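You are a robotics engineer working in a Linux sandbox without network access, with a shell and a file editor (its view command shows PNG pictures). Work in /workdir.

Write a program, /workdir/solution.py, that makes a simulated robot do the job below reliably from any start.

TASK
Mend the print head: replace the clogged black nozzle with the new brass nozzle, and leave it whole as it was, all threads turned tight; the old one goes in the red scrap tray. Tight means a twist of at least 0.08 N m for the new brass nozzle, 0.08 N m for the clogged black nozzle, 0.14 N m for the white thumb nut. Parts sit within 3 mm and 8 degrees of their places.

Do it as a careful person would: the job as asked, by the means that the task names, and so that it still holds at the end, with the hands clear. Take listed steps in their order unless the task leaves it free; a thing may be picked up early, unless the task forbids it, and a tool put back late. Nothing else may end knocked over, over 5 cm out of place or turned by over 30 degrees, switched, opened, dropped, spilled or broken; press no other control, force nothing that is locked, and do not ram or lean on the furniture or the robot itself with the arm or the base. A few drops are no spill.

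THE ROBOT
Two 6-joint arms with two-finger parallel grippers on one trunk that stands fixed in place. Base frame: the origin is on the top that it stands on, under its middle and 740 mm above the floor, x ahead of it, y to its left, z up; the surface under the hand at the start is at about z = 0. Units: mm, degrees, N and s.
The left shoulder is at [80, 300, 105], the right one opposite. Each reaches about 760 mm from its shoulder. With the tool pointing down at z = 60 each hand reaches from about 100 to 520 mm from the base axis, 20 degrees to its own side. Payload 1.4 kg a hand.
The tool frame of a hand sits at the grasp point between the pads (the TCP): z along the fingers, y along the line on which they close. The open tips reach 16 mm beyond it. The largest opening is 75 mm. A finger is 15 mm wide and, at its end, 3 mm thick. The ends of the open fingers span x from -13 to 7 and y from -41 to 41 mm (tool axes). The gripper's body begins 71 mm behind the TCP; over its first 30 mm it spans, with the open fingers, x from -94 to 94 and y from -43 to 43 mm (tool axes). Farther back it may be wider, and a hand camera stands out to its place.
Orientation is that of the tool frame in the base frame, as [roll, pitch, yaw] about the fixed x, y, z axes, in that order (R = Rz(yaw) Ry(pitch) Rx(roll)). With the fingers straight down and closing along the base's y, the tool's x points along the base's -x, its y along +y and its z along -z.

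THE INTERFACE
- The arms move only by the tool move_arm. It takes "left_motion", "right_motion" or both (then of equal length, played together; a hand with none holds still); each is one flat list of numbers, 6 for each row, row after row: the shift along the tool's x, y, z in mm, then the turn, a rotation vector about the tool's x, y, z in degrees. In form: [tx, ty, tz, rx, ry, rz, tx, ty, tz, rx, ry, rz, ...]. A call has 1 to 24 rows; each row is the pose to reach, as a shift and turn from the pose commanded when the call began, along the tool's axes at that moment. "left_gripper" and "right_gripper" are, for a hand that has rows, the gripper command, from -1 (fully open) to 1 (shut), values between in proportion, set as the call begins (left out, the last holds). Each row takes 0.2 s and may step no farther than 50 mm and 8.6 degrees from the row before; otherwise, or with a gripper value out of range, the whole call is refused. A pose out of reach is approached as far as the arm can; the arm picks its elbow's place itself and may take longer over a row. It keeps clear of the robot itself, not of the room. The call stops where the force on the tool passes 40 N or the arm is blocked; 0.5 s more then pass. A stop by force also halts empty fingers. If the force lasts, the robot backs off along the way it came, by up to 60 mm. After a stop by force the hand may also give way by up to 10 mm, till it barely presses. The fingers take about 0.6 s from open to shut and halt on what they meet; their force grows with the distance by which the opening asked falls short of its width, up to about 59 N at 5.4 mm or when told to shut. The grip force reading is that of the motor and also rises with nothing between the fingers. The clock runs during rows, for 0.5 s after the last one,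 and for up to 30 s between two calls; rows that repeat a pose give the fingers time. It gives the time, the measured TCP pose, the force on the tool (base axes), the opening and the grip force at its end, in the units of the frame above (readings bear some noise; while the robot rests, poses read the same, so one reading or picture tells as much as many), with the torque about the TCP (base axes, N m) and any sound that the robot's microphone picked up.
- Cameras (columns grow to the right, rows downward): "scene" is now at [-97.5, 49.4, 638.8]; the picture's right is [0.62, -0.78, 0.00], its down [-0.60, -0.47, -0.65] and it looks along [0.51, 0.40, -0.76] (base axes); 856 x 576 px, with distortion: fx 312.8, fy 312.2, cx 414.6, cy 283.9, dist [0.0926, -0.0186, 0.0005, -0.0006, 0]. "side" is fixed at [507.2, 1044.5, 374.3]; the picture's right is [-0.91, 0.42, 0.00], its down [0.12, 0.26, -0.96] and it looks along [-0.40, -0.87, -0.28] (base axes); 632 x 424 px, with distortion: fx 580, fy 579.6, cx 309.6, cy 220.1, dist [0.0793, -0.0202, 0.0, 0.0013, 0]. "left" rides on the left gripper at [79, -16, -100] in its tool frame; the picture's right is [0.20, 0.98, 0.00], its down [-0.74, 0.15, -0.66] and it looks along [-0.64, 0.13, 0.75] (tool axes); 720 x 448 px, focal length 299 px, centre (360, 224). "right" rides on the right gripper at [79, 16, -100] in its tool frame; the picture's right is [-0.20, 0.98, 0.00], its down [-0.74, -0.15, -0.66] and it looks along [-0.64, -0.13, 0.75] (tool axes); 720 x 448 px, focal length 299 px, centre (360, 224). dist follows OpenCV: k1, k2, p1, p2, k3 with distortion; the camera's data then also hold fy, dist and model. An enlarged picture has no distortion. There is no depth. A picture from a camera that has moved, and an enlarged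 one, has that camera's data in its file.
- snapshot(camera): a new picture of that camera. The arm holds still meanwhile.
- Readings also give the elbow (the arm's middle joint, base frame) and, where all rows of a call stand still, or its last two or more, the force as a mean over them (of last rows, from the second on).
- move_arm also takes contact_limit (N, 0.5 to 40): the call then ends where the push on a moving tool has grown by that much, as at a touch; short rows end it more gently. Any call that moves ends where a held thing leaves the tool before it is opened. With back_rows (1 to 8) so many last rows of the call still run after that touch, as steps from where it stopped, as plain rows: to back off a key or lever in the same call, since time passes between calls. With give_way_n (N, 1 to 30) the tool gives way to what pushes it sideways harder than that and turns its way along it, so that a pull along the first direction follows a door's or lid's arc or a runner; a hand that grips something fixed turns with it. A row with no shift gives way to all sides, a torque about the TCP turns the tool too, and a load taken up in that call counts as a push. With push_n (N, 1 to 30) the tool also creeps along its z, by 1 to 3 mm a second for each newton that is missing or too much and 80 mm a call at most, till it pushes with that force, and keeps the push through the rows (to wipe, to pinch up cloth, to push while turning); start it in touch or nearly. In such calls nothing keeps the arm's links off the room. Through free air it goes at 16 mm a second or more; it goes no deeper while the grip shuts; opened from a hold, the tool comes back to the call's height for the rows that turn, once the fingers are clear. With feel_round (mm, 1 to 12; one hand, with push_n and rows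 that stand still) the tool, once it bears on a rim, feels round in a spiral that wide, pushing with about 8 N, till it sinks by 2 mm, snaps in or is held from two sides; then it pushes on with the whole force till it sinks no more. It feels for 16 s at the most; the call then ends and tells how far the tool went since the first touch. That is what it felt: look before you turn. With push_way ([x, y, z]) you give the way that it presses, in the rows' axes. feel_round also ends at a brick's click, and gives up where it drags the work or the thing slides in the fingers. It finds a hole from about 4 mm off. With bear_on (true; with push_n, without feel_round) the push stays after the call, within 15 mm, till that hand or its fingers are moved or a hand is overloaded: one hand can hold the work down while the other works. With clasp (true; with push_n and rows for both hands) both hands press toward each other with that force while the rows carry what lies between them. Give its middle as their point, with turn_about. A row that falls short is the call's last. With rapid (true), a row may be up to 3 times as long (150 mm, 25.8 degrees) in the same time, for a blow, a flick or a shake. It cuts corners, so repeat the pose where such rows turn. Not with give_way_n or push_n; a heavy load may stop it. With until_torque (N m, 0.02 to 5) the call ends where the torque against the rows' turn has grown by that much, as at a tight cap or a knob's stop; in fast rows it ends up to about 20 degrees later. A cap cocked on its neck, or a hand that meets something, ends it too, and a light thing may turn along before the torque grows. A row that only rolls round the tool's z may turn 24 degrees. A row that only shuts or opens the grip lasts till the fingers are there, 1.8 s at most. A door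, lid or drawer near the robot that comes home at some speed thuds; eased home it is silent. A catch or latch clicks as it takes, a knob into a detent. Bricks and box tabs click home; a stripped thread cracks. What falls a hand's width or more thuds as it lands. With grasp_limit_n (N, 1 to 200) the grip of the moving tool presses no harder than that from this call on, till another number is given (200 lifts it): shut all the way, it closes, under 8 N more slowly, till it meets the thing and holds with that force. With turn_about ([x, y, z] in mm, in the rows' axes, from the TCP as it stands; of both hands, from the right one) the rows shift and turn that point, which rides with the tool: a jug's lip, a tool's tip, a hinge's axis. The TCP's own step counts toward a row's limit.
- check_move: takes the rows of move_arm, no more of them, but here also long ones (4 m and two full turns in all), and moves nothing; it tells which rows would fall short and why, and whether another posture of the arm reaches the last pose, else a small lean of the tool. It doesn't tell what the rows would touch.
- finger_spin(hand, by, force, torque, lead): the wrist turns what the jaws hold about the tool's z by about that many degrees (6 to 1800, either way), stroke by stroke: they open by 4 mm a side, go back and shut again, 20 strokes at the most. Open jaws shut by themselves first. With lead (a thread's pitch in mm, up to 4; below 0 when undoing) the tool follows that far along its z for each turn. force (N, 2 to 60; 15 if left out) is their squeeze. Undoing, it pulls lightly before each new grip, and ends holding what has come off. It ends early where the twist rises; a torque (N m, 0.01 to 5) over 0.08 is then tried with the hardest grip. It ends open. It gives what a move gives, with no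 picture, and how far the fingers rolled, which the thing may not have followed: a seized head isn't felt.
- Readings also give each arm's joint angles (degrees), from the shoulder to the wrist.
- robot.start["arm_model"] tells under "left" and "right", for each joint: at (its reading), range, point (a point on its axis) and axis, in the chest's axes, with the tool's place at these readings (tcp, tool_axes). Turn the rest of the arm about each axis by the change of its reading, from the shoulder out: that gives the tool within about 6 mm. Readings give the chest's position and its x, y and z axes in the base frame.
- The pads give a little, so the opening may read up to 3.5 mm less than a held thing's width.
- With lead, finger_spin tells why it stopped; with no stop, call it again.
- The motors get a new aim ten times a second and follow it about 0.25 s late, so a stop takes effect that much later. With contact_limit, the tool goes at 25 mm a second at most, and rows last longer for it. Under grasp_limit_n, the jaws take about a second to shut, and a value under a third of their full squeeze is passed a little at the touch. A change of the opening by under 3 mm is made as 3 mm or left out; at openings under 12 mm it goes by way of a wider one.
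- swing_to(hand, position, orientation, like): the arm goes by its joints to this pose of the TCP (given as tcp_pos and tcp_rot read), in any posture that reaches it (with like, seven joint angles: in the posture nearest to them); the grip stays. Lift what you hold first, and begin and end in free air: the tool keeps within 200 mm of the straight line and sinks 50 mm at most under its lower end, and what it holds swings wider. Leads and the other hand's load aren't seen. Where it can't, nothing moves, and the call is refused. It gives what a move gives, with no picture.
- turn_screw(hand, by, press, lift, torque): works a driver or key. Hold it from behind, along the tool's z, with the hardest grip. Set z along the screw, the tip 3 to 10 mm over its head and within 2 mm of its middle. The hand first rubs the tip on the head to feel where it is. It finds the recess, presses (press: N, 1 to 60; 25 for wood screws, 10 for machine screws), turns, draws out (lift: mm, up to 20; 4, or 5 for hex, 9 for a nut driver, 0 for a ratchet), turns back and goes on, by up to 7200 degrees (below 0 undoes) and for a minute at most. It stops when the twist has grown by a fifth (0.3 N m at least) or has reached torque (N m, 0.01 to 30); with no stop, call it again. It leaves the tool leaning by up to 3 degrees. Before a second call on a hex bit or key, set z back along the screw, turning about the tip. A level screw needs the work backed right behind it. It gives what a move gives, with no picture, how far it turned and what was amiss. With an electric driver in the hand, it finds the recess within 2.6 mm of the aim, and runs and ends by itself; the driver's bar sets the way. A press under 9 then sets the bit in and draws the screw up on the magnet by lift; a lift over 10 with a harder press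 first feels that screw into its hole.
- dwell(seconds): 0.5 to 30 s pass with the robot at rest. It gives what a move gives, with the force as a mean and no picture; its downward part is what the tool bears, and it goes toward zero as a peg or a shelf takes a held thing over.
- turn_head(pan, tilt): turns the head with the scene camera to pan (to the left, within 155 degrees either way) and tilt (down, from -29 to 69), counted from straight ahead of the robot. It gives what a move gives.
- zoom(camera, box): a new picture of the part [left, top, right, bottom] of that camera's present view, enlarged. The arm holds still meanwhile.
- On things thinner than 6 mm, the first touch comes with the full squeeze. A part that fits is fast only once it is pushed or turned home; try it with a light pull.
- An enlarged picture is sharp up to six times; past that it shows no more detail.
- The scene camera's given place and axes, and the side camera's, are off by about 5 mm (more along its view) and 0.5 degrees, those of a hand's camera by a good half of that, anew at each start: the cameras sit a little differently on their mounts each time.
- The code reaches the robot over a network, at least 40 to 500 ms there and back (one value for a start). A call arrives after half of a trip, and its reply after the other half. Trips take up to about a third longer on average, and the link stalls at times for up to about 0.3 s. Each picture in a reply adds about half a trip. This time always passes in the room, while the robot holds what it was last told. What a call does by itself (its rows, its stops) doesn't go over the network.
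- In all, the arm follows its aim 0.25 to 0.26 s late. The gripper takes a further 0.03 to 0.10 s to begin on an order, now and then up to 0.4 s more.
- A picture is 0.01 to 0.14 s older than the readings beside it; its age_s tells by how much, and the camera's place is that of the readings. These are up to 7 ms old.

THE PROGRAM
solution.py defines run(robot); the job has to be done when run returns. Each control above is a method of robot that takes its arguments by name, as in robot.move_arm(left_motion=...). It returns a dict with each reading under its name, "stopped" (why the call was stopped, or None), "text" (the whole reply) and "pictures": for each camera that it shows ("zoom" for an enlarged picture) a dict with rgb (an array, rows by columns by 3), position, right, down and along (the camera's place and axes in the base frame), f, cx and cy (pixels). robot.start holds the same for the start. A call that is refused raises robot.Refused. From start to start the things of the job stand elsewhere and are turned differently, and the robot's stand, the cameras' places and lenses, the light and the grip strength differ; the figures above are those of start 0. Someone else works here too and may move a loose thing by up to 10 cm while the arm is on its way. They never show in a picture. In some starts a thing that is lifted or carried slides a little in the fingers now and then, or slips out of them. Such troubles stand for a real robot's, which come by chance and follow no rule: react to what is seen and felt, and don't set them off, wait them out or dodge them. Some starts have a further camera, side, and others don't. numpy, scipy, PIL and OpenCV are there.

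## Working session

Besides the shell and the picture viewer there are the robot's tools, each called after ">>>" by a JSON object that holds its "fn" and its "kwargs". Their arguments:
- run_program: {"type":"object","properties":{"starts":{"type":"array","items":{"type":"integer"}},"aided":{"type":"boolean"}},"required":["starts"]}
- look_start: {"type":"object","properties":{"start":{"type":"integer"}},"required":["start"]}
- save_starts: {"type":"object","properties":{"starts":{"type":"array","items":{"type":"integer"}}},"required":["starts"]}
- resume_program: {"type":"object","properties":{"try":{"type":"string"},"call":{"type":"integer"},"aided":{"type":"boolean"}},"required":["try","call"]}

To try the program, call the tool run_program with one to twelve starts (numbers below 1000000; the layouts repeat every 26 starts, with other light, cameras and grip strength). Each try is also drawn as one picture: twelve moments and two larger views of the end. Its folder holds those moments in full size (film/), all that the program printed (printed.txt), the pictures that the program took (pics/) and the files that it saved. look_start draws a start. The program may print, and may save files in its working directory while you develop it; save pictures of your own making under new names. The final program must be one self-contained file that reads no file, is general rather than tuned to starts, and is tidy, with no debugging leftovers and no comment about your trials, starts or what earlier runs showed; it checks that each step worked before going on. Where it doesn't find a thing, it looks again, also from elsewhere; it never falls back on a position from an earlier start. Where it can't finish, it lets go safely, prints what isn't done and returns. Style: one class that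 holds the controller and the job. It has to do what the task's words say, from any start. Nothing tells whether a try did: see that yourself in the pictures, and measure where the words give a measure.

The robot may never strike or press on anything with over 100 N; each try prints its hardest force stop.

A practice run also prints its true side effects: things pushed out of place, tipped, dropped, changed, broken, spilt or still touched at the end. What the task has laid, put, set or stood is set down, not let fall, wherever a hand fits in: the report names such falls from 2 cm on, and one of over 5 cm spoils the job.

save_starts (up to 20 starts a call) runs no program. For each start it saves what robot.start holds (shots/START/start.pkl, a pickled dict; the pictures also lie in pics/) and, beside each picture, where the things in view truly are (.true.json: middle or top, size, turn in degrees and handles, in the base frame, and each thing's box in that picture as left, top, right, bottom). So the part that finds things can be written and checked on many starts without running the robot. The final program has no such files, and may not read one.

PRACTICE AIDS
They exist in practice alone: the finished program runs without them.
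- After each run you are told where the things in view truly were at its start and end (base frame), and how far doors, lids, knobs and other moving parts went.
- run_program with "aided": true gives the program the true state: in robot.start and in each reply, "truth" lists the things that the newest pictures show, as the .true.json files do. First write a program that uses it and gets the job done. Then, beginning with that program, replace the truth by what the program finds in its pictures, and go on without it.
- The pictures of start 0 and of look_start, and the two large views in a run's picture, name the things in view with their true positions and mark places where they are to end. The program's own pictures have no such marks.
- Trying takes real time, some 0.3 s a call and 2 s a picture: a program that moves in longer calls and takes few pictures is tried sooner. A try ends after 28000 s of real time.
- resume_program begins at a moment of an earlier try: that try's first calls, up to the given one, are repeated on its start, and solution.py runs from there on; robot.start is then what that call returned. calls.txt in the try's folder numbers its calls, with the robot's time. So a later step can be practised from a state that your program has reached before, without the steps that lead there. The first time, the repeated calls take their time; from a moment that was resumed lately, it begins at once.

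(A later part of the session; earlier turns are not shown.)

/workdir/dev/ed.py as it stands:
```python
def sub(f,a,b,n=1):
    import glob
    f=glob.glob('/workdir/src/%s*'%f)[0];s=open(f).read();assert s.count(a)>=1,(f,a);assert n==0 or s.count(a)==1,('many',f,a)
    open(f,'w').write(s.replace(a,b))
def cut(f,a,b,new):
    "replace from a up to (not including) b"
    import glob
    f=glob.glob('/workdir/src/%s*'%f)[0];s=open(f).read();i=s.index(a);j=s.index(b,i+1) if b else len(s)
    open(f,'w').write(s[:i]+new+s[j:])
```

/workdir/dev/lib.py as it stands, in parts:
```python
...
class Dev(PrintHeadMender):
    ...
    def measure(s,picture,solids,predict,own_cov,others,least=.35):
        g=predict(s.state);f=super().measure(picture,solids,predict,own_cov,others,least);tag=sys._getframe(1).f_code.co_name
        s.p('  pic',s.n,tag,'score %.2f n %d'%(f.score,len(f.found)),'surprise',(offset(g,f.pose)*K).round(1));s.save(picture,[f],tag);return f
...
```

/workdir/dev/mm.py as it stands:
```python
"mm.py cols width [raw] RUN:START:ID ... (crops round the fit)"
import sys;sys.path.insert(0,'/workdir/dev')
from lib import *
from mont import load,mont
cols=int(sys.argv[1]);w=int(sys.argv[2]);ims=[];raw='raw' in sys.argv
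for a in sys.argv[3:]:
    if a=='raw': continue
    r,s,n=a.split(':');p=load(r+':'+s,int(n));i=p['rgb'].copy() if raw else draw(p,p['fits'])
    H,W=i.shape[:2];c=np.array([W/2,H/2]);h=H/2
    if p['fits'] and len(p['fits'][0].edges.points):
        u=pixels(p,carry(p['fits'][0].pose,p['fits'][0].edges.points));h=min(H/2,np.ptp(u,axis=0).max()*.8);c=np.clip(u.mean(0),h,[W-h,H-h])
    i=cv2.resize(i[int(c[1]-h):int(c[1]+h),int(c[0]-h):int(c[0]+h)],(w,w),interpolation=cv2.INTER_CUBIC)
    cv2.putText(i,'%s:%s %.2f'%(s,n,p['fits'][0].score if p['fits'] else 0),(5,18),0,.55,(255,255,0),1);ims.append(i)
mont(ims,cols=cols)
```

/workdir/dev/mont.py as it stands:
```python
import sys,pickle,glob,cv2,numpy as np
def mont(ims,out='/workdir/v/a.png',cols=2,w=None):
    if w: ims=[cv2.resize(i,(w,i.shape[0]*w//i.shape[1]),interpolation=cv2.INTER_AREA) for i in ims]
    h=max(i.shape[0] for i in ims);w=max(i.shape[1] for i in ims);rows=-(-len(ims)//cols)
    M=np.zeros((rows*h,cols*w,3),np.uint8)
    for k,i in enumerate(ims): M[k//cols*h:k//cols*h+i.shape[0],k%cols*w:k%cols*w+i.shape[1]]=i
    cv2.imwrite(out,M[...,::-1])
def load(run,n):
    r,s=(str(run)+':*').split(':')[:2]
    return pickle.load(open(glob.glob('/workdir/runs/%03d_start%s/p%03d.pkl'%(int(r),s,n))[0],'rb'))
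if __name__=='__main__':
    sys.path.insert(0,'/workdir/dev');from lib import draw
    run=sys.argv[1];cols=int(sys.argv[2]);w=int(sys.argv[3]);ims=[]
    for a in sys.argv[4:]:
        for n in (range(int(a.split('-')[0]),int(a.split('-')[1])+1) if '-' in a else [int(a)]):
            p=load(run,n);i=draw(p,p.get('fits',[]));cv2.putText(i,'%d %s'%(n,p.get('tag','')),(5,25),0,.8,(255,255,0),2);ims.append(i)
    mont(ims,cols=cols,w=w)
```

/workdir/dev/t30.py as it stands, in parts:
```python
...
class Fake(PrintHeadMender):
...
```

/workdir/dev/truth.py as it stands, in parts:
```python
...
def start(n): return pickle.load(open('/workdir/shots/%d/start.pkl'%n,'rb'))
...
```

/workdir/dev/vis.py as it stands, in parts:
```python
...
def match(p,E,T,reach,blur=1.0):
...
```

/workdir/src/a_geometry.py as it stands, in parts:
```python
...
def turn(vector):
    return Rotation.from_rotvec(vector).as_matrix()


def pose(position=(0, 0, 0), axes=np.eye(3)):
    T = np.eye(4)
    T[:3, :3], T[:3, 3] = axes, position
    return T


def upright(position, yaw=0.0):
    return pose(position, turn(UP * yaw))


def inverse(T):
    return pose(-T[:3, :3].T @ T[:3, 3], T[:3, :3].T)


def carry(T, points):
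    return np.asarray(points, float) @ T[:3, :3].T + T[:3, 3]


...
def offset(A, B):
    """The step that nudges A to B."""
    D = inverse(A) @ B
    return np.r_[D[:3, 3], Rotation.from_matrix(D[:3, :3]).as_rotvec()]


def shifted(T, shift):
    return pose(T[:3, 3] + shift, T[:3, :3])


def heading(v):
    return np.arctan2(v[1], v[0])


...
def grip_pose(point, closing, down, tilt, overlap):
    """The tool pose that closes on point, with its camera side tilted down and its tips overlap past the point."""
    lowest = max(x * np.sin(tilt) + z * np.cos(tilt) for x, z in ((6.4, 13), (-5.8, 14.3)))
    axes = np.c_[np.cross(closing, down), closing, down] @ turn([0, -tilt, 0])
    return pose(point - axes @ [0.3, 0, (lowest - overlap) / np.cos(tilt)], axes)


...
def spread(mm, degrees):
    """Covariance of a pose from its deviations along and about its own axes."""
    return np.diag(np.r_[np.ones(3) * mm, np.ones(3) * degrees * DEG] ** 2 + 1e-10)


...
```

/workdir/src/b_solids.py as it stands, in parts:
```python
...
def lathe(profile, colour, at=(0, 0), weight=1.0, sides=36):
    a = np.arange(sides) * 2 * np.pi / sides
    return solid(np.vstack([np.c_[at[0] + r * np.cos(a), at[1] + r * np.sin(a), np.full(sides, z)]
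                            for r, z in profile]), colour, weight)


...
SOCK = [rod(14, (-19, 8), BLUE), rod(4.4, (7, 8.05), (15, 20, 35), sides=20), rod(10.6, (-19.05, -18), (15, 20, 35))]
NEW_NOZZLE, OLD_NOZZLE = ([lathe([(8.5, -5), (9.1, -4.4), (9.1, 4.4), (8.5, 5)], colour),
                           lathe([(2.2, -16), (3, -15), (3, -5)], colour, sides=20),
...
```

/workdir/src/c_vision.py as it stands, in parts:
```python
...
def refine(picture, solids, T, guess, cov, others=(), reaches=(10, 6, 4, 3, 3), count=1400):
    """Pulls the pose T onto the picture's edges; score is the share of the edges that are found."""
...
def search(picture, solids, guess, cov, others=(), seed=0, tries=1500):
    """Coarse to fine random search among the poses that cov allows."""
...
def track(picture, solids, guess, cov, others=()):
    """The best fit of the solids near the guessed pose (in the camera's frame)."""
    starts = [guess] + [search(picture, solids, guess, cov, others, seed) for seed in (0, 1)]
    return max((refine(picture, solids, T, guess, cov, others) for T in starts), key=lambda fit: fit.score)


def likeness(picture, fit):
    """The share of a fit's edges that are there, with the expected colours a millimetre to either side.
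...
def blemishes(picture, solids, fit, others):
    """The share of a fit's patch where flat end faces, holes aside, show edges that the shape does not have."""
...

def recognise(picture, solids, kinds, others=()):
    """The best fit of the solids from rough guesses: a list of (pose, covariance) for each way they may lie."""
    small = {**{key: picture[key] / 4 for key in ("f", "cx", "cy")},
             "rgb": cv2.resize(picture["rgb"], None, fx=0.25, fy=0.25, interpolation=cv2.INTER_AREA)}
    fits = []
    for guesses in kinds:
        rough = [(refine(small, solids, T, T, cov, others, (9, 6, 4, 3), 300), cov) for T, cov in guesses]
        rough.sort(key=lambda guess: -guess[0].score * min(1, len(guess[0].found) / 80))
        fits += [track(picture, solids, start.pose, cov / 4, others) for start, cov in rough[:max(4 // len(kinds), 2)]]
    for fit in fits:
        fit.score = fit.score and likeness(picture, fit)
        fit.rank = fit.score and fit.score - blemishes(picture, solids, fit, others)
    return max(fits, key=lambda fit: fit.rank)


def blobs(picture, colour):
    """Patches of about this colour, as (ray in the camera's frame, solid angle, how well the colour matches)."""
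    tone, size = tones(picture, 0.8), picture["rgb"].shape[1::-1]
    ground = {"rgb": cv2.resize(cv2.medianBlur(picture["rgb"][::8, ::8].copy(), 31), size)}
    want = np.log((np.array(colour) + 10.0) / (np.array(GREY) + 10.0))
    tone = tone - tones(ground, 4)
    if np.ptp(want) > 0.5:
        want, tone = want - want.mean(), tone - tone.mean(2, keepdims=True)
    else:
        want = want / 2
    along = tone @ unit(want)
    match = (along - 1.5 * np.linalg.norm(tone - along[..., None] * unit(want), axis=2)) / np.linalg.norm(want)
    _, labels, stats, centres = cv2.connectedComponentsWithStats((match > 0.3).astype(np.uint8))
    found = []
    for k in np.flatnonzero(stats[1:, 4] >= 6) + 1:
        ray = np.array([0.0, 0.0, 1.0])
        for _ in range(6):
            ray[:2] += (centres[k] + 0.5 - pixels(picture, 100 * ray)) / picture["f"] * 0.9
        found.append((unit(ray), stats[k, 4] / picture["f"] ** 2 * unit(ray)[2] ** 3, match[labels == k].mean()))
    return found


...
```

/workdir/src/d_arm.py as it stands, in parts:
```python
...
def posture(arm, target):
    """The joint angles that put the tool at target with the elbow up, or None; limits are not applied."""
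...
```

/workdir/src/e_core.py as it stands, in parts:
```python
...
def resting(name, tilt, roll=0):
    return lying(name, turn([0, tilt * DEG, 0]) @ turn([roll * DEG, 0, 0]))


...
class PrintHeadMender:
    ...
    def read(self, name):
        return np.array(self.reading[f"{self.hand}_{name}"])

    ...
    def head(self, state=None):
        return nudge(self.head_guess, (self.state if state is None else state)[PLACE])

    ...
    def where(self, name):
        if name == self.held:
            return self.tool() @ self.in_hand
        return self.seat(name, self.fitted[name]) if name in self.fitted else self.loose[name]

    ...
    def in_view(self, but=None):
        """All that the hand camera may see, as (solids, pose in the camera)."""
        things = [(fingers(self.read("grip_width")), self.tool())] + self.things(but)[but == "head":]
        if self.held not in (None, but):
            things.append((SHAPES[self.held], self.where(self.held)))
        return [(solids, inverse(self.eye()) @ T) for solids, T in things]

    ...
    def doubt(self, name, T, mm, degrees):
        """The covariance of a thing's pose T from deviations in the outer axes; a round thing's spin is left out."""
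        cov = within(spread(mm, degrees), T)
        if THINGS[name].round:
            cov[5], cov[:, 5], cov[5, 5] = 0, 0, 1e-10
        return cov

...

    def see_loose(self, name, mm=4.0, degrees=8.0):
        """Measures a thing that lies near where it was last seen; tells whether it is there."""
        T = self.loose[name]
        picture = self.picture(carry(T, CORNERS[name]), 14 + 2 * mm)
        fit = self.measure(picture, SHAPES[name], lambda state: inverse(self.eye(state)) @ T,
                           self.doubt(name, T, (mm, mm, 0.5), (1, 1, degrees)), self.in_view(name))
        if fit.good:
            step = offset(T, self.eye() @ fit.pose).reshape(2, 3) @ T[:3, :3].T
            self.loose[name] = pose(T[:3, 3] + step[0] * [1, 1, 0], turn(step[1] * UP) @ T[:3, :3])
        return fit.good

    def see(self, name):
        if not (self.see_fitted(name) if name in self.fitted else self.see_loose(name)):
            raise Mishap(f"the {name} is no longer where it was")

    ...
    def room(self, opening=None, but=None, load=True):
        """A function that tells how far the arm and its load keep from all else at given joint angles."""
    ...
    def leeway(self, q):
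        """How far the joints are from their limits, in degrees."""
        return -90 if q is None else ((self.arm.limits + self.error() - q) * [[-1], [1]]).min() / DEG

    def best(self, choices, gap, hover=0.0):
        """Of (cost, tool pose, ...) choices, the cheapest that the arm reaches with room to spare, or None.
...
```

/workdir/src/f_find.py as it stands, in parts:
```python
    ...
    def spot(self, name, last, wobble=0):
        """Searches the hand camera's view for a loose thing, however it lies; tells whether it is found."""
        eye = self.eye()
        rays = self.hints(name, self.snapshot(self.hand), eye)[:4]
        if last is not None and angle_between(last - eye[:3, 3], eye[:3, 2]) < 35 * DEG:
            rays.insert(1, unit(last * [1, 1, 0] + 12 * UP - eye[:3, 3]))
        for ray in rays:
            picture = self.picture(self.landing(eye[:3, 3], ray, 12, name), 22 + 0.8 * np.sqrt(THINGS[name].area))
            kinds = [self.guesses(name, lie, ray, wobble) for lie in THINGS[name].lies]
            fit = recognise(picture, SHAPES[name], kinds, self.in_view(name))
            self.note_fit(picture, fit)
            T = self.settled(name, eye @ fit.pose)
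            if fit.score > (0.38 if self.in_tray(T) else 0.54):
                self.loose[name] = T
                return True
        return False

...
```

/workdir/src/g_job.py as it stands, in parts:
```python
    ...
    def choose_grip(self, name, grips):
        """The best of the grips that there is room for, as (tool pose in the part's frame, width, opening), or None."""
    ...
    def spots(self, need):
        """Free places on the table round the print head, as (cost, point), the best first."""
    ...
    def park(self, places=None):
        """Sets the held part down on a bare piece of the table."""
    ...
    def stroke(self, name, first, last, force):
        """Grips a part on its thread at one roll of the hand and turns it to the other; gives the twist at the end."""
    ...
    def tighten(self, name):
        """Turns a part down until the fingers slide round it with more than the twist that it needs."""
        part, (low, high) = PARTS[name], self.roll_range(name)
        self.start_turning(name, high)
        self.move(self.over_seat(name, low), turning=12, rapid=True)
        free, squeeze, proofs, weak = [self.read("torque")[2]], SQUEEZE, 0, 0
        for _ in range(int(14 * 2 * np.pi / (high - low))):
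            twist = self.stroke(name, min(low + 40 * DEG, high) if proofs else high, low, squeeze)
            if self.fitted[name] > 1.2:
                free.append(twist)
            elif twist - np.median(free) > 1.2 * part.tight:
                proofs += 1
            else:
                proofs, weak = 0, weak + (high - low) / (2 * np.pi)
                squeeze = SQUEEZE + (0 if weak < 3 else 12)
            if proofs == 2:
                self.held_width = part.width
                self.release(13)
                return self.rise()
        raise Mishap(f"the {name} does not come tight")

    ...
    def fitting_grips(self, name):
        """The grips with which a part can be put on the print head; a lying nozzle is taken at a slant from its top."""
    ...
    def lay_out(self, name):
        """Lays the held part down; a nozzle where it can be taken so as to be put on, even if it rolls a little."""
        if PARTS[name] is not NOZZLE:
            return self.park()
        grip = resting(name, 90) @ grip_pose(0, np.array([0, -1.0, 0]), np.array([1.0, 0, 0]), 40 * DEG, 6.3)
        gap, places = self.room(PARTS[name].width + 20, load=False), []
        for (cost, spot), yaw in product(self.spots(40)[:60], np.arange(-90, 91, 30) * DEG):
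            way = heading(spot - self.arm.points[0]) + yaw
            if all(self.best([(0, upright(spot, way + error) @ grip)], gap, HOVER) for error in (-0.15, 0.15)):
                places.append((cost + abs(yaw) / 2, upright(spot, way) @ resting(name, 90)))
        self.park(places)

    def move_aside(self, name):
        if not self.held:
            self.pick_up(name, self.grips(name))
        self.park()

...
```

View /workdir/v/a.png

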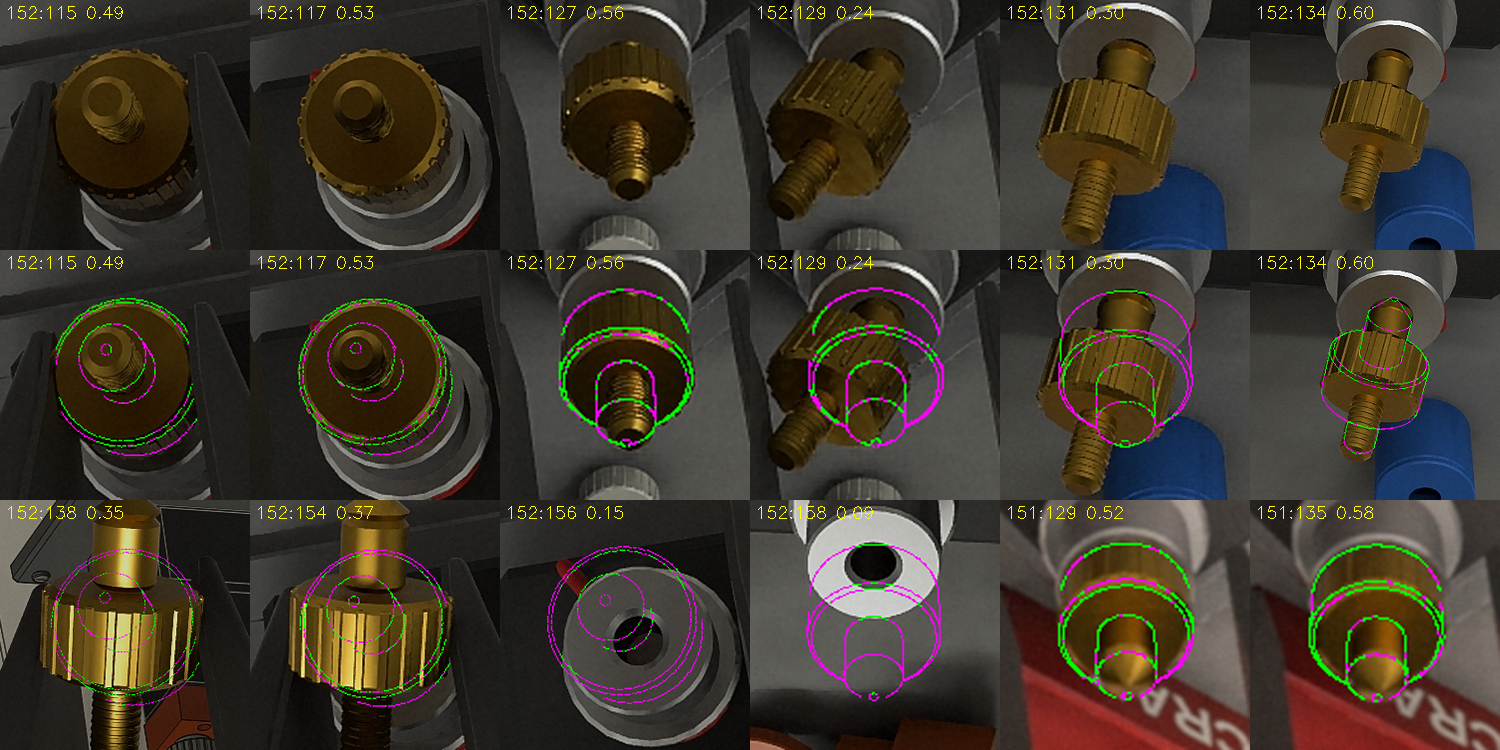

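```bash
cd /workdir; dev/lg 037_start152 | awk '/>> put_on new/{exit} {print}' | grep -E "spot|>> (lay_out|pick_up|locate|park)|see_loose|see_held" | grep -vE ">> spot" | awk '/locate new nozzle/{on=1} /locate stand/{on=0} /pick_up new/{on=1} on' | cut -c1-150; cat > dev/tw <<'EOF'
#!/usr/bin/env python3
"twists in tighten: tw RUN"
import sys,glob,re
for d in sorted(glob.glob('/workdir/runs/%s*'%sys.argv[1]),key=lambda d:int(d.split('start')[-1])):
    L=open(d+'/log.txt').read().split('\n');o=[];on=False
    for l in L:
        if l.startswith('>> tighten'): on=True;o.append('| '+l.split()[-1][:3])
        elif l.startswith('>> ') and 'stroke' not in l: on=False
        m=re.search(r"rapid.* j6 (-?\d+) .* Tz (\S+) w (\S+) (\S+)",l)
        if on and m and int(m.group(1))<0: o.append('%d'%round(100*float(m.group(2))));f=m.group(4)
        if on and m and int(m.group(1))<0 and float(f)>34: o[-1]+='@'+f[:2]
    print(d.split('start')[-1],*o)
EOF
chmod +x dev/tw; dev/tw 037; dev/tw 035; dev/tw 034
```

```text
>> locate new nozzle
 pic 5 spot score 0.24 n 990 at [-16.1 -0.2 106.6]
 pic 6 spot score 0.63 n 920 at [241.6 -2.8 10.6]
>> pick_up new nozzle
 pic 86 see_loose score 0.51 n 1175 surprise [1.6 0 -0.5 1.9 -0.2 0.2]
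 pic 87 see_loose score 0.51 n 1165 surprise [-0.3 0.2 1.3 -0.1 0 -0.1]
 pic 88 see_loose score 0.52 n 1148 surprise [-0.4 0 0.5 5.9 0.1 0 ]
 pic 89 see_loose score 0.50 n 1172 surprise [0 -1.6 -1.6 -5.4 0.2 0 ]
 pic 90 see_loose score 0.50 n 1166 surprise [-0.1 0.4 -0.4 5.4 0.1 0 ]
 pic 91 see_loose score 0.51 n 1163 surprise [0.1 -0.2 0.7 -6.1 -0.3 0 ]
 pic 92 see_loose score 0.52 n 1161 surprise [0.1 0.7 0.3 6.1 0.2 0 ]
 pic 93 see_loose score 0.56 n 1089 surprise [0.4 0.3 0.3 -5.3 0.4 0.1]
 pic 94 see_loose score 0.54 n 1092 surprise [0.4 0.3 0.2 -0.4 0.2 0 ]
 pic 95 see_loose score 0.57 n 1086 surprise [0.6 -0.2 0.1 0.2 0.5 0 ]
 pic 96 see_held score 0.44 n 911 moved [-1.3 0 0.7 1.2 1 0 ] rel [246 2.8 -33.5 -56.1 78 ]
>> lay_out new nozzle
>> park
 pic 98 see_held score 0.44 n 908 moved [-1.1 0 0.9 1.2 1.2 0 ] rel [140.5 -19.9 -34.6 -84.4 58.3]
 pic 99 see_loose score 0.54 n 1177 surprise [0.7 -0.3 -0.8 2.2 -0.3 0.1]
>> pick_up new nozzle
 pic 100 see_loose score 0.55 n 1060 surprise [-1.7 3 -2.5 -1.8 -0.1 0.1]
 pic 101 see_loose score 0.56 n 1105 surprise [-0.9 -0.2 -1.6 0.2 0 -0.1]
 pic 102 see_loose score 0.55 n 1106 surprise [-0.1 0.1 -0.4 -0.1 -0.1 0 ]
 pic 103 see_loose score 0.55 n 1037 surprise [0 -0.1 -0.7 -0.5 0 0 ]
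 pic 104 see_loose score 0.57 n 1036 surprise [0 0.1 -0.8 0.1 0.3 0 ]
 pic 105 see_held score 0.43 n 844 moved [-0.4 0.1 0 0.2 0.3 0 ] rel [141.2 -25 -33.6 -84.6 58.3]
130
135 | noz 9 6 6 6 7 23 -3 22 | nut 5 11 8 6 9 11 7 9 7 6 37 -8 40
136 | noz 4 10 9 7 6 24 -7 23 | nut 5 8 4 6 7 9 4 7 13 4 29 -5 28
138 | noz 8 5 8 7 3 22 -3 22 | nut 2 5 8 11 4 9 6 10 7 9 33 -1 34
145 | noz 6 7 9 6 7 19 -4 22 | nut 8 10 5 6 7 7 7 7 3 6 36 -6 29
146 | noz 6 6 8 6 5 19 -3 21 | nut 5 7 9 11 5 6 7 7 8 5 27 -7 29
147 | noz 3 5 4 6 3 20 -5 24 | nut 3 4 5 6 3 5 6 6 10 6 25 3 28
151 | noz 4 9 9 4 9 19 18 18 18 17 18 19 -6 20 | nut 3 9 6 8 2 6 8 8 5 7 32 -6 31
152 | noz 2 5 | noz 2 5 5 6 7 18 -3 17 | nut 1 3 6 5 10 9 9 4 9 4 28 -3 26
153 | noz 6 3 7 7 5 18 -3 19 | nut 9 6 7 7 6 8 5 7 4 7 27 -4 29
155 | noz 4 4 9 3 6 20 -3 21 | nut 7 11 8 11 7 10 6 6 9 6 30 -5 30
107 | noz 6 10 11 8 10 25 -6 26 | nut 8 6 9 9 9 5 11 6 8 4 31 -5 35
114 | noz 8 4 5 7 9 22 -8 28 | nut | nut 3 8 5 8 8 7 8 6 9 25 -5 33
115 | noz 3 4 9 8 4 22 -2 20
117
118 | noz 4 2 6 7 5 18 -5 24 | nut 6 7 4 9 5 8 8 8 7 8 24 27 -8 31
105 | noz 6 4 6 8 10 26 -2 27 | nut 6 6 8 5 8 10 8 8 8 9 40 -4 41
106 | noz 5 8 3 8 7 21 -5 25 | nut 7 8 7 7 6 8 4 6 11 7 28 -3 30
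108 | noz 2 5 5 7 3 22 -4 25 | nut 6 4 3 7 8 5 4 6 7 5 27 -2 32
124 | noz 3 5 5 4 6 | noz 5 20 -4 19 | nut 4 5 5 8 1 2 8 5 6 8 23 -6 29
128 | noz 5 7 8 6 6 28 -8 26 | nut 5 4 6 5 7 7 9 5 8 3 10 40 -3 35
```

```bash
cd /workdir; python3 dev/mm.py 5 290 raw 037:152:6 037:152:86 037:152:96 037:152:99 037:152:104; cp v/a.png v/b.png; python3 dev/mm.py 5 290 037:152:6 037:152:86 037:152:96 037:152:99 037:152:104; python3 -c "
import cv2,numpy as np
cv2.imwrite('v/a.png',np.vstack([cv2.imread('v/b.png'),cv2.imread('v/a.png')]))"
```

```text
(no output)
```

View /workdir/v/a.png

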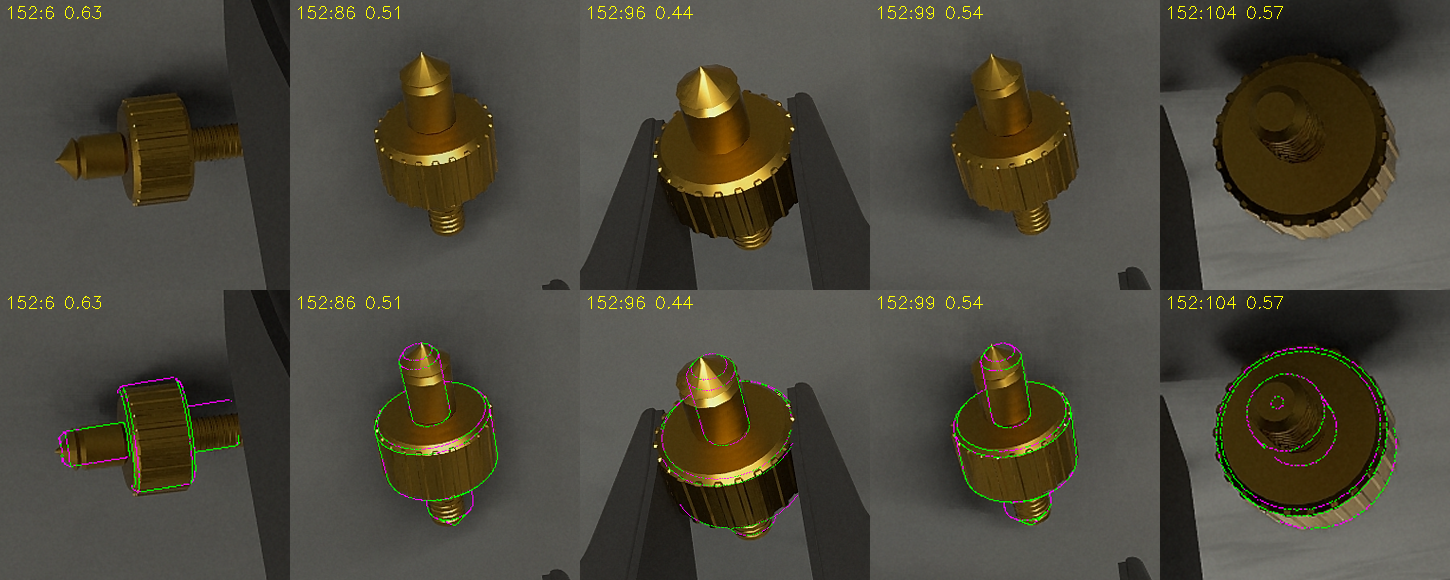

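```bash
cd /workdir; cat > dev/t31.py <<'EOF'
"flip margins on saved pictures"
import sys,re;sys.path.insert(0,'/workdir/dev')
from lib import *
from t30 import Fake
from multiprocessing import Pool
if os.environ.get('M'):
    c=BRASS
    SHAPES['new nozzle']=eval(os.environ['M'])
def one(a):
    d,n,name,tag=a
    p=pickle.load(open('%s/p%03d.pkl'%(d,n),'rb'));s=Fake(p);T=p['fits'][0].pose;out=[];S=SHAPES[name]
    for G in (T,T@pose(2*S[0].centre[2]*UP,turn([np.pi,0,0]))):
        cov=spread(1.5,(3,3,0));f=refine(p,S,G,G,cov,s.in_view(name))
        out.append(f.score and likeness(p,f)-blemishes(p,S,f,s.in_view(name)))
    return d.split('start')[-1],n,tag,out[0],out[0]-out[1]
if __name__=='__main__':
    jobs=[];want=sys.argv[2]
    for d in sorted(glob.glob('/workdir/runs/'+sys.argv[1]+'*')):
        name=None;last=None
        for l in open(d+'/log.txt'):
            m=re.match(r'>> (spot|pick_up|put_on|remove|install|discard) ([a-z ]+?)( 15.0)?$',l.strip())
            if m: name=m.group(2);last=None
            m=re.match(r'\s+pic (\d+) (spot|see_loose|see_held) score ([\d.]+)',l)
            if m and name==want and float(m.group(3))>=(.54 if m.group(2)=='spot' else .3) and m.group(2)!=last:
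                jobs.append((d,int(m.group(1)),name,m.group(2)));last=m.group(2)
    R=Pool(2).map(one,jobs)
    for tag in('spot','see_loose','see_held'):
        r=sorted([x for x in R if x[2]==tag],key=lambda x:x[4])
        if r: print(tag,len(r),'score %.2f'%np.median([x[3] for x in r]),'median margin %.2f'%np.median([x[4] for x in r]),' '.join('%s:%d=%.2f'%(x[0],x[1],x[4]) for x in r[:12]))
EOF
export OMP_NUM_THREADS=1; cd dev; python3 t31.py "03[457]" "new nozzle"
M="[lathe([(8.3,-5),(9.2,-4.2),(9.2,4.2),(8.3,5)],c),lathe([(2.2,-16),(3,-15),(3,-5)],c,weight=2,sides=20),lathe([(3.7,5),(3.7,13),(.4,17)],c,weight=2,sides=20)]" python3 t31.py "03[457]" "new nozzle"
M="[lathe([(8.3,-5),(9.2,-4.2),(9.2,4.2),(8.3,5)],c),lathe([(2.2,-16),(3,-15),(3,-5)],c,weight=2,sides=20),lathe([(3.9,5),(3.9,13),(.4,17)],c,weight=2,sides=20)]" python3 t31.py "03[457]" "new nozzle"; python3 t31.py "03[457]" "thumb nut"; python3 t31.py "03[457]" "heater sock"
```

```text
spot 28 score 0.67 median margin 0.06 152:6=-0.06 135:5=0.02 138:5=0.03 153:5=0.03 147:5=0.04 106:5=0.05 130:5=0.05 152:134=0.05 155:5=0.05 155:92=0.05 117:133=0.05 117:5=0.05
see_loose 52 score 0.68 median margin 0.08 152:99=-0.07 152:86=-0.07 152:100=-0.04 117:106=0.05 106:93=0.05 135:91=0.05 117:140=0.05 155:91=0.05 117:127=0.05 117:98=0.06 145:87=0.06 147:106=0.06
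see_held 54 score 0.67 median margin 0.16 152:96=-0.13 152:105=-0.02 152:107=-0.02 152:175=0.09 152:140=0.10 106:96=0.10 106:104=0.11 152:138=0.11 147:103=0.11 155:99=0.11 124:105=0.11 135:96=0.12
spot 28 score 0.69 median margin 0.08 152:6=-0.11 155:5=0.04 117:5=0.05 135:5=0.06 117:97=0.07 117:119=0.07 117:126=0.07 117:133=0.07 117:112=0.07 155:92=0.08 117:139=0.08 115:5=0.08
see_loose 52 score 0.69 median margin 0.10 152:86=-0.12 152:99=-0.11 152:100=-0.08 135:100=0.05 155:91=0.07 135:91=0.07 152:135=0.08 124:98=0.08 108:149=0.08 138:117=0.08 128:100=0.08 117:140=0.08
see_held 54 score 0.68 median margin 0.19 152:96=-0.19 152:107=-0.13 152:105=-0.11 152:138=0.09 152:140=0.10 147:103=0.12 135:96=0.13 152:175=0.13 153:103=0.14 155:99=0.14 106:104=0.14 106:96=0.14
spot 28 score 0.68 median margin 0.08 152:6=-0.09 155:5=0.02 135:5=0.05 117:5=0.06 117:126=0.07 117:133=0.07 117:139=0.07 117:112=0.08 117:97=0.08 155:92=0.08 106:5=0.08 117:119=0.08
see_loose 52 score 0.68 median margin 0.10 152:99=-0.11 152:86=-0.11 152:100=-0.07 124:98=0.07 117:140=0.07 108:149=0.08 135:91=0.08 117:127=0.08 136:89=0.08 152:135=0.08 106:93=0.08 128:100=0.08
see_held 54 score 0.70 median margin 0.22 152:96=-0.19 152:105=-0.13 152:107=-0.10 152:140=0.09 152:138=0.09 155:99=0.12 106:96=0.12 152:167=0.13 147:103=0.13 135:96=0.15 153:103=0.15 138:114=0.15
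spot 2 score 0.83 median margin 0.28 155:215=0.26 114:202=0.31
see_loose 42 score 0.79 median margin 0.30 153:211=0.25 146:43=0.25 138:40=0.26 107:185=0.26 151:39=0.26 124:40=0.27 135:198=0.27 118:40=0.27 108:246=0.27 152:272=0.28 105:39=0.28 124:201=0.28
see_held 61 score 0.67 median margin 0.28 106:219=0.17 130:35=0.20 146:260=0.21 128:196=0.22 114:286=0.23 136:179=0.23 146:40=0.23 152:37=0.23 124:37=0.23 117:36=0.23 118:37=0.24 106:221=0.24
spot 2 score 0.88 median margin 0.29 106:145=0.27 107:125=0.30
see_loose 42 score 0.89 median margin 0.31 152:212=0.28 128:141=0.28 135:65=0.28 106:141=0.29 151:146=0.29 115:63=0.29 147:147=0.29 153:151=0.29 153:72=0.29 155:63=0.30 135:140=0.30 114:61=0.30
see_held 61 score 0.53 median margin 0.23 135:144=0.05 155:145=0.08 115:134=0.09 106:149=0.11 152:218=0.12 115:132=0.12 107:131=0.14 152:61=0.15 151:152=0.16 152:220=0.16 151:150=0.16 153:157=0.17
```

```bash
cd /workdir; cat > /tmp/e1.py <<'EOF'
import sys;sys.path.insert(0,'/workdir/dev')
from ed import *
cut('b','NEW_NOZZLE, OLD_NOZZLE','\nTRAY','''NEW_NOZZLE, OLD_NOZZLE = ([lathe([(8.3, -5), (9.2, -4.2), (9.2, 4.2), (8.3, 5)], colour),
                           lathe([(2.2, -16), (3, -15), (3, -5)], colour, weight=2, sides=20),
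                           lathe([(3.7, 5), (3.7, 13), (0.4, 17)], colour, weight=2, sides=20)] for colour in (BRASS, SOOT))
''')
cut('c','def recognise','def blobs','''def merit(picture, solids, fit, others):
    return fit.score and likeness(picture, fit) - blemishes(picture, solids, fit, others)


def end_for_end(picture, solids, fit, others):
    """The fit of a round thing that lies in the same place the other way round."""
    T = fit.pose @ pose(2 * solids[0].centre, turn([np.pi, 0, 0]))
    return refine(picture, solids, T, T, spread(1.5, (3, 3, 0)), others)


def recognise(picture, solids, kinds, others=(), is_round=False):
    """The best fit of the solids from rough guesses: a list of (pose, covariance) for each way they may lie."""
    small = {**{key: picture[key] / 4 for key in ("f", "cx", "cy")},
             "rgb": cv2.resize(picture["rgb"], None, fx=0.25, fy=0.25, interpolation=cv2.INTER_AREA)}
    fits = []
    for guesses in kinds:
        rough = [(refine(small, solids, T, T, cov, others, (9, 6, 4, 3), 300), cov) for T, cov in guesses]
        rough.sort(key=lambda guess: -guess[0].score * min(1, len(guess[0].found) / 80))
        fits += [track(picture, solids, start.pose, cov / 4, others) for start, cov in rough[:max(4 // len(kinds), 2)]]
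    if is_round:
        fits += [end_for_end(picture, solids, fit, others) for fit in fits]
    fit = max(fits, key=lambda fit: merit(picture, solids, fit, others))
    fit.score = fit.score and likeness(picture, fit)
    return fit


''')
sub('f','kinds, self.in_view(name))','kinds, self.in_view(name), THINGS[name].round)')
cut('e','    def see_loose(','    def see(self','''    def see_loose(self, name, mm=4.0, degrees=8.0):
        """Measures a thing that lies near where it was last seen; tells whether it is there, the same way round."""
        T, solids = self.loose[name], SHAPES[name]
        picture, others = self.picture(carry(T, CORNERS[name]), 14 + 2 * mm), self.in_view(name)
        fit = self.measure(picture, solids, lambda state: inverse(self.eye(state)) @ T,
                           self.doubt(name, T, (mm, mm, 0.5), (1, 1, degrees)), others)
        if not fit.good:
            return False
        step = offset(T, self.eye() @ fit.pose).reshape(2, 3) @ T[:3, :3].T
        self.loose[name] = pose(T[:3, 3] + step[0] * [1, 1, 0], turn(step[1] * UP) @ T[:3, :3])
        return not THINGS[name].round or (merit(picture, solids, end_for_end(picture, solids, fit, others), others)
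                                          < merit(picture, solids, fit, others) + 0.02)

''')
sub('e','f"the {name} is no longer where it was"','f"the {name} is no longer as it was"')
cut('g','        free, squeeze, proofs, weak','            if proofs == 2','''        free, squeeze, proofs = [self.read("torque")[2]], SQUEEZE, 0
        for _ in range(int(14 * 2 * np.pi / (high - low))):
            twist = self.stroke(name, min(low + 40 * DEG, high) if proofs else high, low, squeeze)
            share = (twist - np.median(free)) / part.tight
            if self.fitted[name] > 1.2:
                free.append(twist)
            elif share > 1.3:
                proofs += 1
            else:
                proofs, squeeze = 0, min(squeeze + (6 if share > 0.6 else (high - low) / 2), 50)
''')
EOF
python3 /tmp/e1.py; ls runs/037_start130/ck*; cat > /tmp/c.py <<'EOF'
import sys,re;sys.path.insert(0,'/workdir/dev')
from lib import *
class Refused(Exception): pass
ck=pickle.load(open(sorted(glob.glob('/workdir/runs/037_start130/ck_park_2*.pkl'))[0],'rb'))
s=PrintHeadMender.__new__(PrintHeadMender);vars(s).update(ck)
for k,v in s.loose.items():
    L=inverse(s.head())@v;print(k,L[:3,3].round(),round(heading(L[:3,0])/DEG))
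print('base',carry(inverse(s.head()),s.arm.points[0]),s.held,s.held_width,s.in_hand.round(2))
sp=s.spots(40);print(len(sp),[tuple(carry(inverse(s.head()),p)[:2].round().astype(int).tolist()) for c,p in sp])
s.park=lambda places:globals().update(P=places)
s.lay_out('new nozzle');print(len(P))
gap=s.room(s.held_width+12)
for c,T in P[:30]:
  for spin in(0,180):
    tool=shifted(T,UP)@upright((0,0,0),spin*DEG)@inverse(s.in_hand)
    if tool[2,2]<-.6:
        q=posture(s.arm,tool);print(carry(inverse(s.head()),T[:3,3])[:2].round(),round(tool[2,2],2),round(s.leeway(q)),round(gap(q),1),end=' | ')
EOF
python3 /tmp/c.py
```

```text
runs/037_start130/ck_done.pkl
runs/037_start130/ck_install_214.pkl
runs/037_start130/ck_install_232.pkl
runs/037_start130/ck_install_233.pkl
runs/037_start130/ck_install_234.pkl
runs/037_start130/ck_park_122.pkl
runs/037_start130/ck_park_145.pkl
runs/037_start130/ck_park_231.pkl
runs/037_start130/ck_park_232.pkl
runs/037_start130/ck_park_233.pkl
runs/037_start130/ck_park_234.pkl
runs/037_start130/ck_park_98.pkl
runs/037_start130/ck_remove_109.pkl
runs/037_start130/ck_remove_133.pkl
runs/037_start130/ck_remove_156.pkl
runs/037_start130/ck_remove_21.pkl
runs/037_start130/ck_scrap_200.pkl
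leaflet [-13. 256.  -0.] 10
stand [167. -69.  -1.] 156
tray [-286.  -57.    0.] -169
thumb nut [-17. 104.   8.] 175
fan duct [-132.   88.   10.] 116
heater sock [-201.   43.   19.] -145
old nozzle [-290.  -54.   10.] -67
base [  -6.67 -151.18   63.81] new nozzle 16.8 [[-0.02  0.01  1.   -0.17]
 [-0.   -1.    0.01  0.41]
 [ 1.    0.    0.02 14.07]
 [ 0.    0.    0.    1.  ]]
103 [(40, 100), (60, 100), (80, 100), (40, 120), (60, 120), (80, 120), (100, 120), (120, 140), (-100, -20), (-160, 0), (-120, -20), (-140, -20), (-160, -20), (-100, -40), (-180, -20), (-120, -40), (-140, -40), (-160, -40), (-180, -40), (-120, -60), (-140, -60), (-160, -60), (-180, -60), (-140, -80), (-160, -80), (-180, -80), (-180, -100), (-160, -100), (-140, -100), (100, 80), (-180, -120), (100, 100), (-160, -120), (-260, 40), (120, 80), (120, 60), (140, 60), (-260, 60), (140, 80), (120, 100), (-240, 100), (140, 40), (-260, 80), (140, 20), (-280, 40), (160, 80), (140, 100), (-280, 60), (-260, 100), (120, 120), (-280, 80), (160, 100), (-300, 40), (-260, 120), (140, 120), (-300, 60), (-280, 100), (-260, 140), (180, 100), (160, 120), (-300, 80), (-280, 120), (140, 140), (240, -80), (-300, 100), (-260, 160), (260, -80), (180, 120), (240, -100), (260, -100), (-280, 140), (160, 140), (260, -120), (240, -120), (-300, 120), (220, -120), (-280, 160), (200, 120), (180, 140), (-300, 140), (280, -80), (280, -100), (280, -120), (200, 140), (220, 120), (-300, 160), (300, -80), (300, -60), (300, -100), (300, -120), (220, 140), (240, 120), (240, 140), (260, 120), (240, 160), (260, 140), (280, 120), (300, 100), (260, 160), (280, 140), (300, 120), (280, 160), (300, 140)]
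1
[-260.  140.] -1.0 27 -37.2 | 
```

```bash
cd /workdir; cat >> /tmp/c.py <<'EOF'
print()
name='new nozzle';gap=s.room(38,load=False)
for tilt in (40,33):
  grip = resting(name, 90) @ grip_pose(0, np.array([0, -1.0, 0]), np.array([1.0, 0, 0]), tilt * DEG, 6.3)
  print('tilt',tilt)
  for c,spot in sp[::3]:
    o=''
    for yaw in np.arange(-180,180,15)*DEG:
        T=upright(spot,heading(spot-s.arm.points[0])+yaw)@grip;q=posture(s.arm,T)
        o+='#' if s.best([(0,T)],gap,HOVER) else '.' if s.leeway(q)<3 else 'c'
    print('%5d%5d r%d '%(*carry(inverse(s.head()),spot)[:2].round(),np.linalg.norm((spot-s.arm.points[0])[:2]))+o) if tilt==40 and 'c' in o or '#' in o else 0
EOF
python3 /tmp/c.py | awk '/^tilt/{on=1} on' | paste - - 
```

```text
tilt 40	   40  100 r255 cccc#c#...........c###cc
   40  120 r275 cc#####...........c###cc	  100  120 r291 c##cccc...........cc##cc
 -160    0 r215 c#cc##.............#####	 -160  -20 r201 c#ccc#.............####c
 -120  -40 r158 cccccc.............##ccc	 -180  -40 r205 c#cc##.............###cc
 -160  -60 r178 ccccc#.............##ccc	 -160  -80 r168 cc#cc#.............##ccc
 -160 -100 r161 cc#c##.............##ccc	 -180 -120 r175 cc####.............##ccc
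 -260   40 r317 #####cc...........cccc##	  140   60 r257 c#ccccc...........###ccc
  120  100 r281 c###ccc...........c##ccc	 -260   80 r342 ###cccc...........c##c##
  160   80 r285 ##ccccc...........###ccc	 -260  100 r356 ####ccc...........cccc##
  160  100 r301 ##ccccc...........c###cc	  140  120 r308 ###cccc...........c###cc
 -260  140 r385 #cccccc...........###c#c	 -300   80 r373 ####ccc...........#c##c#
  240  -80 r256 #######...........cccccc	  260  -80 r276 #######...........cccccc
  260 -100 r271 #######...........cccccc	  260 -120 r268 #######...........ccccc#
  220 -120 r228 #######...........cccccc	  180  140 r345 ##cccc#...........cc####
  280 -100 r291 #######...........cccccc	  220  120 r353 ccccccc...........c####c
  300  -60 r320 cccc###...........cccccc	  220  140 r369 ccccccc...........cc####
  260  120 r380 ccccccc...........c###cc	  280  120 r394 ccccccc...........c###cc
  280  140 r408 ccccccc...........cc####	  300  140 r422 ccccccc...........cc###c
tilt 33	   40  100 r255 cc#####...........####cc
   40  120 r275 cc#####...........c###cc	  100  120 r291 c###ccc...........c###cc
 -160    0 r215 c#cc###...........######	 -160  -20 r201 c#cc###...........#####c
 -120  -40 r158 cccccc#...........###ccc	 -180  -40 r205 c######...........#####c
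 -160  -60 r178 cc#c###...........###ccc	 -160  -80 r168 cc#c###...........###ccc
 -160 -100 r161 cc#####...........###ccc	 -180 -120 r175 cc#####...........###ccc
 -260   40 r317 ######c...........######	  140   60 r257 c##cccc...........###ccc
  120  100 r281 c##cccc...........####cc	 -260   80 r342 #####cc...........######
  160   80 r285 ##ccccc...........###ccc	 -260  100 r356 ####ccc...........######
  160  100 r301 ###cccc...........####cc	  140  120 r308 ###cccc...........c###cc
 -260  140 r385 #cccccc...........######	 -300   80 r373 ####ccc...........######
  240  -80 r256 c#####c...........cccccc	  260  -80 r276 ccc#c##...........cccccc
  260 -100 r271 c######...........cccccc	  260 -120 r268 #######...........cccccc
  220 -120 r228 #######...........cccccc	  180  140 r345 ##ccccc...........c#####
  280 -100 r291 c######...........cccccc	  220  120 r353 ccccccc...........c####c
  220  140 r369 #ccccc#...........c#####	  260  120 r380 ccccccc...........c###cc
  280  120 r394 ccccccc...........c###cc	  280  140 r408 ccccccc...........c#####
  300  140 r422 ccccccc...........c####c	
```

```bash
cd /workdir; cat > /tmp/e1.py <<'EOF'
import sys;sys.path.insert(0,'/workdir/dev')
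from ed import *
cut('g','        gap, places = self.room(PARTS[name].width + 20','    def move_aside','''        gap, places = self.room(PARTS[name].width + 20, load=False), []
        for cost, spot in self.spots(40)[:60]:
            turns = [upright(spot, heading(self.arm.points[0] - spot) + yaw * DEG) for yaw in range(-105, 106, 15)]
            free = [bool(self.best([(0, T @ grip)], gap, HOVER)) for T in turns]
            places += [(cost + 3 * (3 - sum(free[k - 1:k + 2])), turns[k] @ resting(name, 90))
                       for k in range(1, len(turns) - 1) if free[k]]
        self.park(places)

''')
EOF
python3 /tmp/e1.py; cat > /tmp/c.py <<'EOF'
import sys,re;sys.path.insert(0,'/workdir/dev')
from lib import *
class Refused(Exception): pass
for d in sorted(glob.glob('/workdir/runs/03[457]*')):
  for f in sorted(glob.glob(d+'/ck_park_[23]*.pkl')):
    ck=pickle.load(open(f,'rb'))
    if ck['held']!='new nozzle': continue
    s=PrintHeadMender.__new__(PrintHeadMender);vars(s).update(ck);s.troubles=(Mishap,)
    class Done(Exception): pass
    def go_over(T,h): raise Done(T)
    s.go_over=go_over;t=time.time()
    try: s.lay_out('new nozzle')
    except Done as e:
        T=e.args[0]@s.in_hand;s.held=None;s.loose['new nozzle']=pose(T[:3,3]*[1,1,0]+9.2*UP,T[:3,:3]);c=s.choose_grip('new nozzle',s.fitting_grips('new nozzle'))
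        q=posture(s.arm,s.where('new nozzle')@c[0]) if c else None
        print(d[-3:],carry(inverse(s.head()),T[:3,3]).round(),'yaw %d'%(((heading(T[:3,2])-heading(s.arm.points[0]-T[:3,3]))/DEG+180)%360-180),c and (q/DEG).round(),'%.0fs'%(time.time()-t))
    except Mishap as e: print(d[-3:],e)
    break
EOF
python3 /tmp/c.py; dev/lg 037_start153 | awk '/>> scrap/,/>> install/' | cut -c1-170 | head -40
```

```text
105 [140. 100.  10.] yaw 75 [-51.   2. 131.  50. 130.  94.] 5s
106 [   0. -100.   10.] yaw -45 [-12. -25. 153.  33. 126. -59.] 4s
130 [ 40. 100.  10.] yaw -59 [-38.  -6. 139.  37.  51. -74.] 2s
135 [  20. -100.   10.] yaw 75 [-52.  -3. 135.  52.  50.  97.] 3s
138 [120. -60.  10.] yaw 75 [-44.  14. 117.  49.  50.  89.] 3s
145 [-20. 100.  10.] yaw -75 [  8.  14. 116.  49.  50. -89.] 4s
147 [  80. -100.   10.] yaw 75 [-52.   6. 126.  49.  50.  92.] 3s
152 [140. -20.  10.] yaw 75 [-37.  22. 105.  50.  50.  87.] 3s
153 [120. -60.  10.] yaw 75 [-46.  15. 116.  49.  50.  89.] 3s
155 [140.   0.  10.] yaw 75 [-33.  25. 102.  51.  50.  86.] 2s
>> scrap
CHECKPOINT scrap_221 call 221
>> set_down
#222 489s/553 18r -> p [-293.7 31.3 61.5] z [-36.8 -5 ] j6 89 F [4.9 1.2 1.1] Tz 0.05 w 16.7 40.2
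 pic 92 see_loose score 0.70 n 765 surprise [4.8 1.1 1.9 -0.9 -1.2 0.2]
 pic 93 see_held score 0.63 n 747 moved [0.2 0.4 -0.5 0.1 0.2 0 ] rel [-304.1 30 -33.2 -2.6 40.3]
#225 493s/560 3r -> p [-295.5 28 39.6] z [-37.1 -5.7] j6 89 F [0.9 0.8 1.3] Tz -0.03 w 16.7 40.3
#226 496s/564 9r {'contact_limit': 10} -> p [-297.1 29.5 27.5] z [-37.4 -5.6] j6 90 F [0.8 0.8 4 ] Tz 0.0 w 16.7 40.2
#227 497s/565 2r {'contact_limit': 10} -> p [-299.2 29.2 26.8] z [-37.9 -5.8] j6 90 F [0 -1.8 7.1] Tz -0.03 w 16.7 40.8
#228 499s/567 2r -> p [-299.6 29.2 26.9] z [-38 -5.7] j6 90 F [-1.2 -1.1 3 ] Tz -0.01 w 16.7 40.0
#229 500s/568 1r {'gripper': 0.23} -> p [-299.7 29.5 26.6] z [-38 -5.5] j6 90 F [5 2.6 0.5] Tz 0.01 w 28.9 0.0
#230 503s/569 8r -> p [-299 30.5 59.8] z [-38 -5.4] j6 90 F [-0.5 0.2 -3.3] Tz -0.04 w 28.9 0.0
>> locate old nozzle
>> spot old nozzle
 pic 94 spot score 0.57 n 857 at [-304.7 34.6 14.2]
!! discard Mishap('the old nozzle is not in the tray')
>> recover old nozzle
#233 510s/580 6r -> p [-298.9 29.6 85.1] z [-38 -5.4] j6 90 F [0 -0.2 -2.6] Tz -0.02 w 28.9 0.0
#234 511s/581 1r {'gripper': -1.0} -> p [-298.7 29.1 85.9] z [-38 -5.5] j6 90 F [-4.2 -1.9 -2.7] Tz -0.03 w 74.9 0.1
>> locate old nozzle
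>> spot old nozzle
 pic 95 spot score 0.51 n 886 at [-299.8 34.7 16.8]
>> discard old nozzle
>> install new nozzle
```

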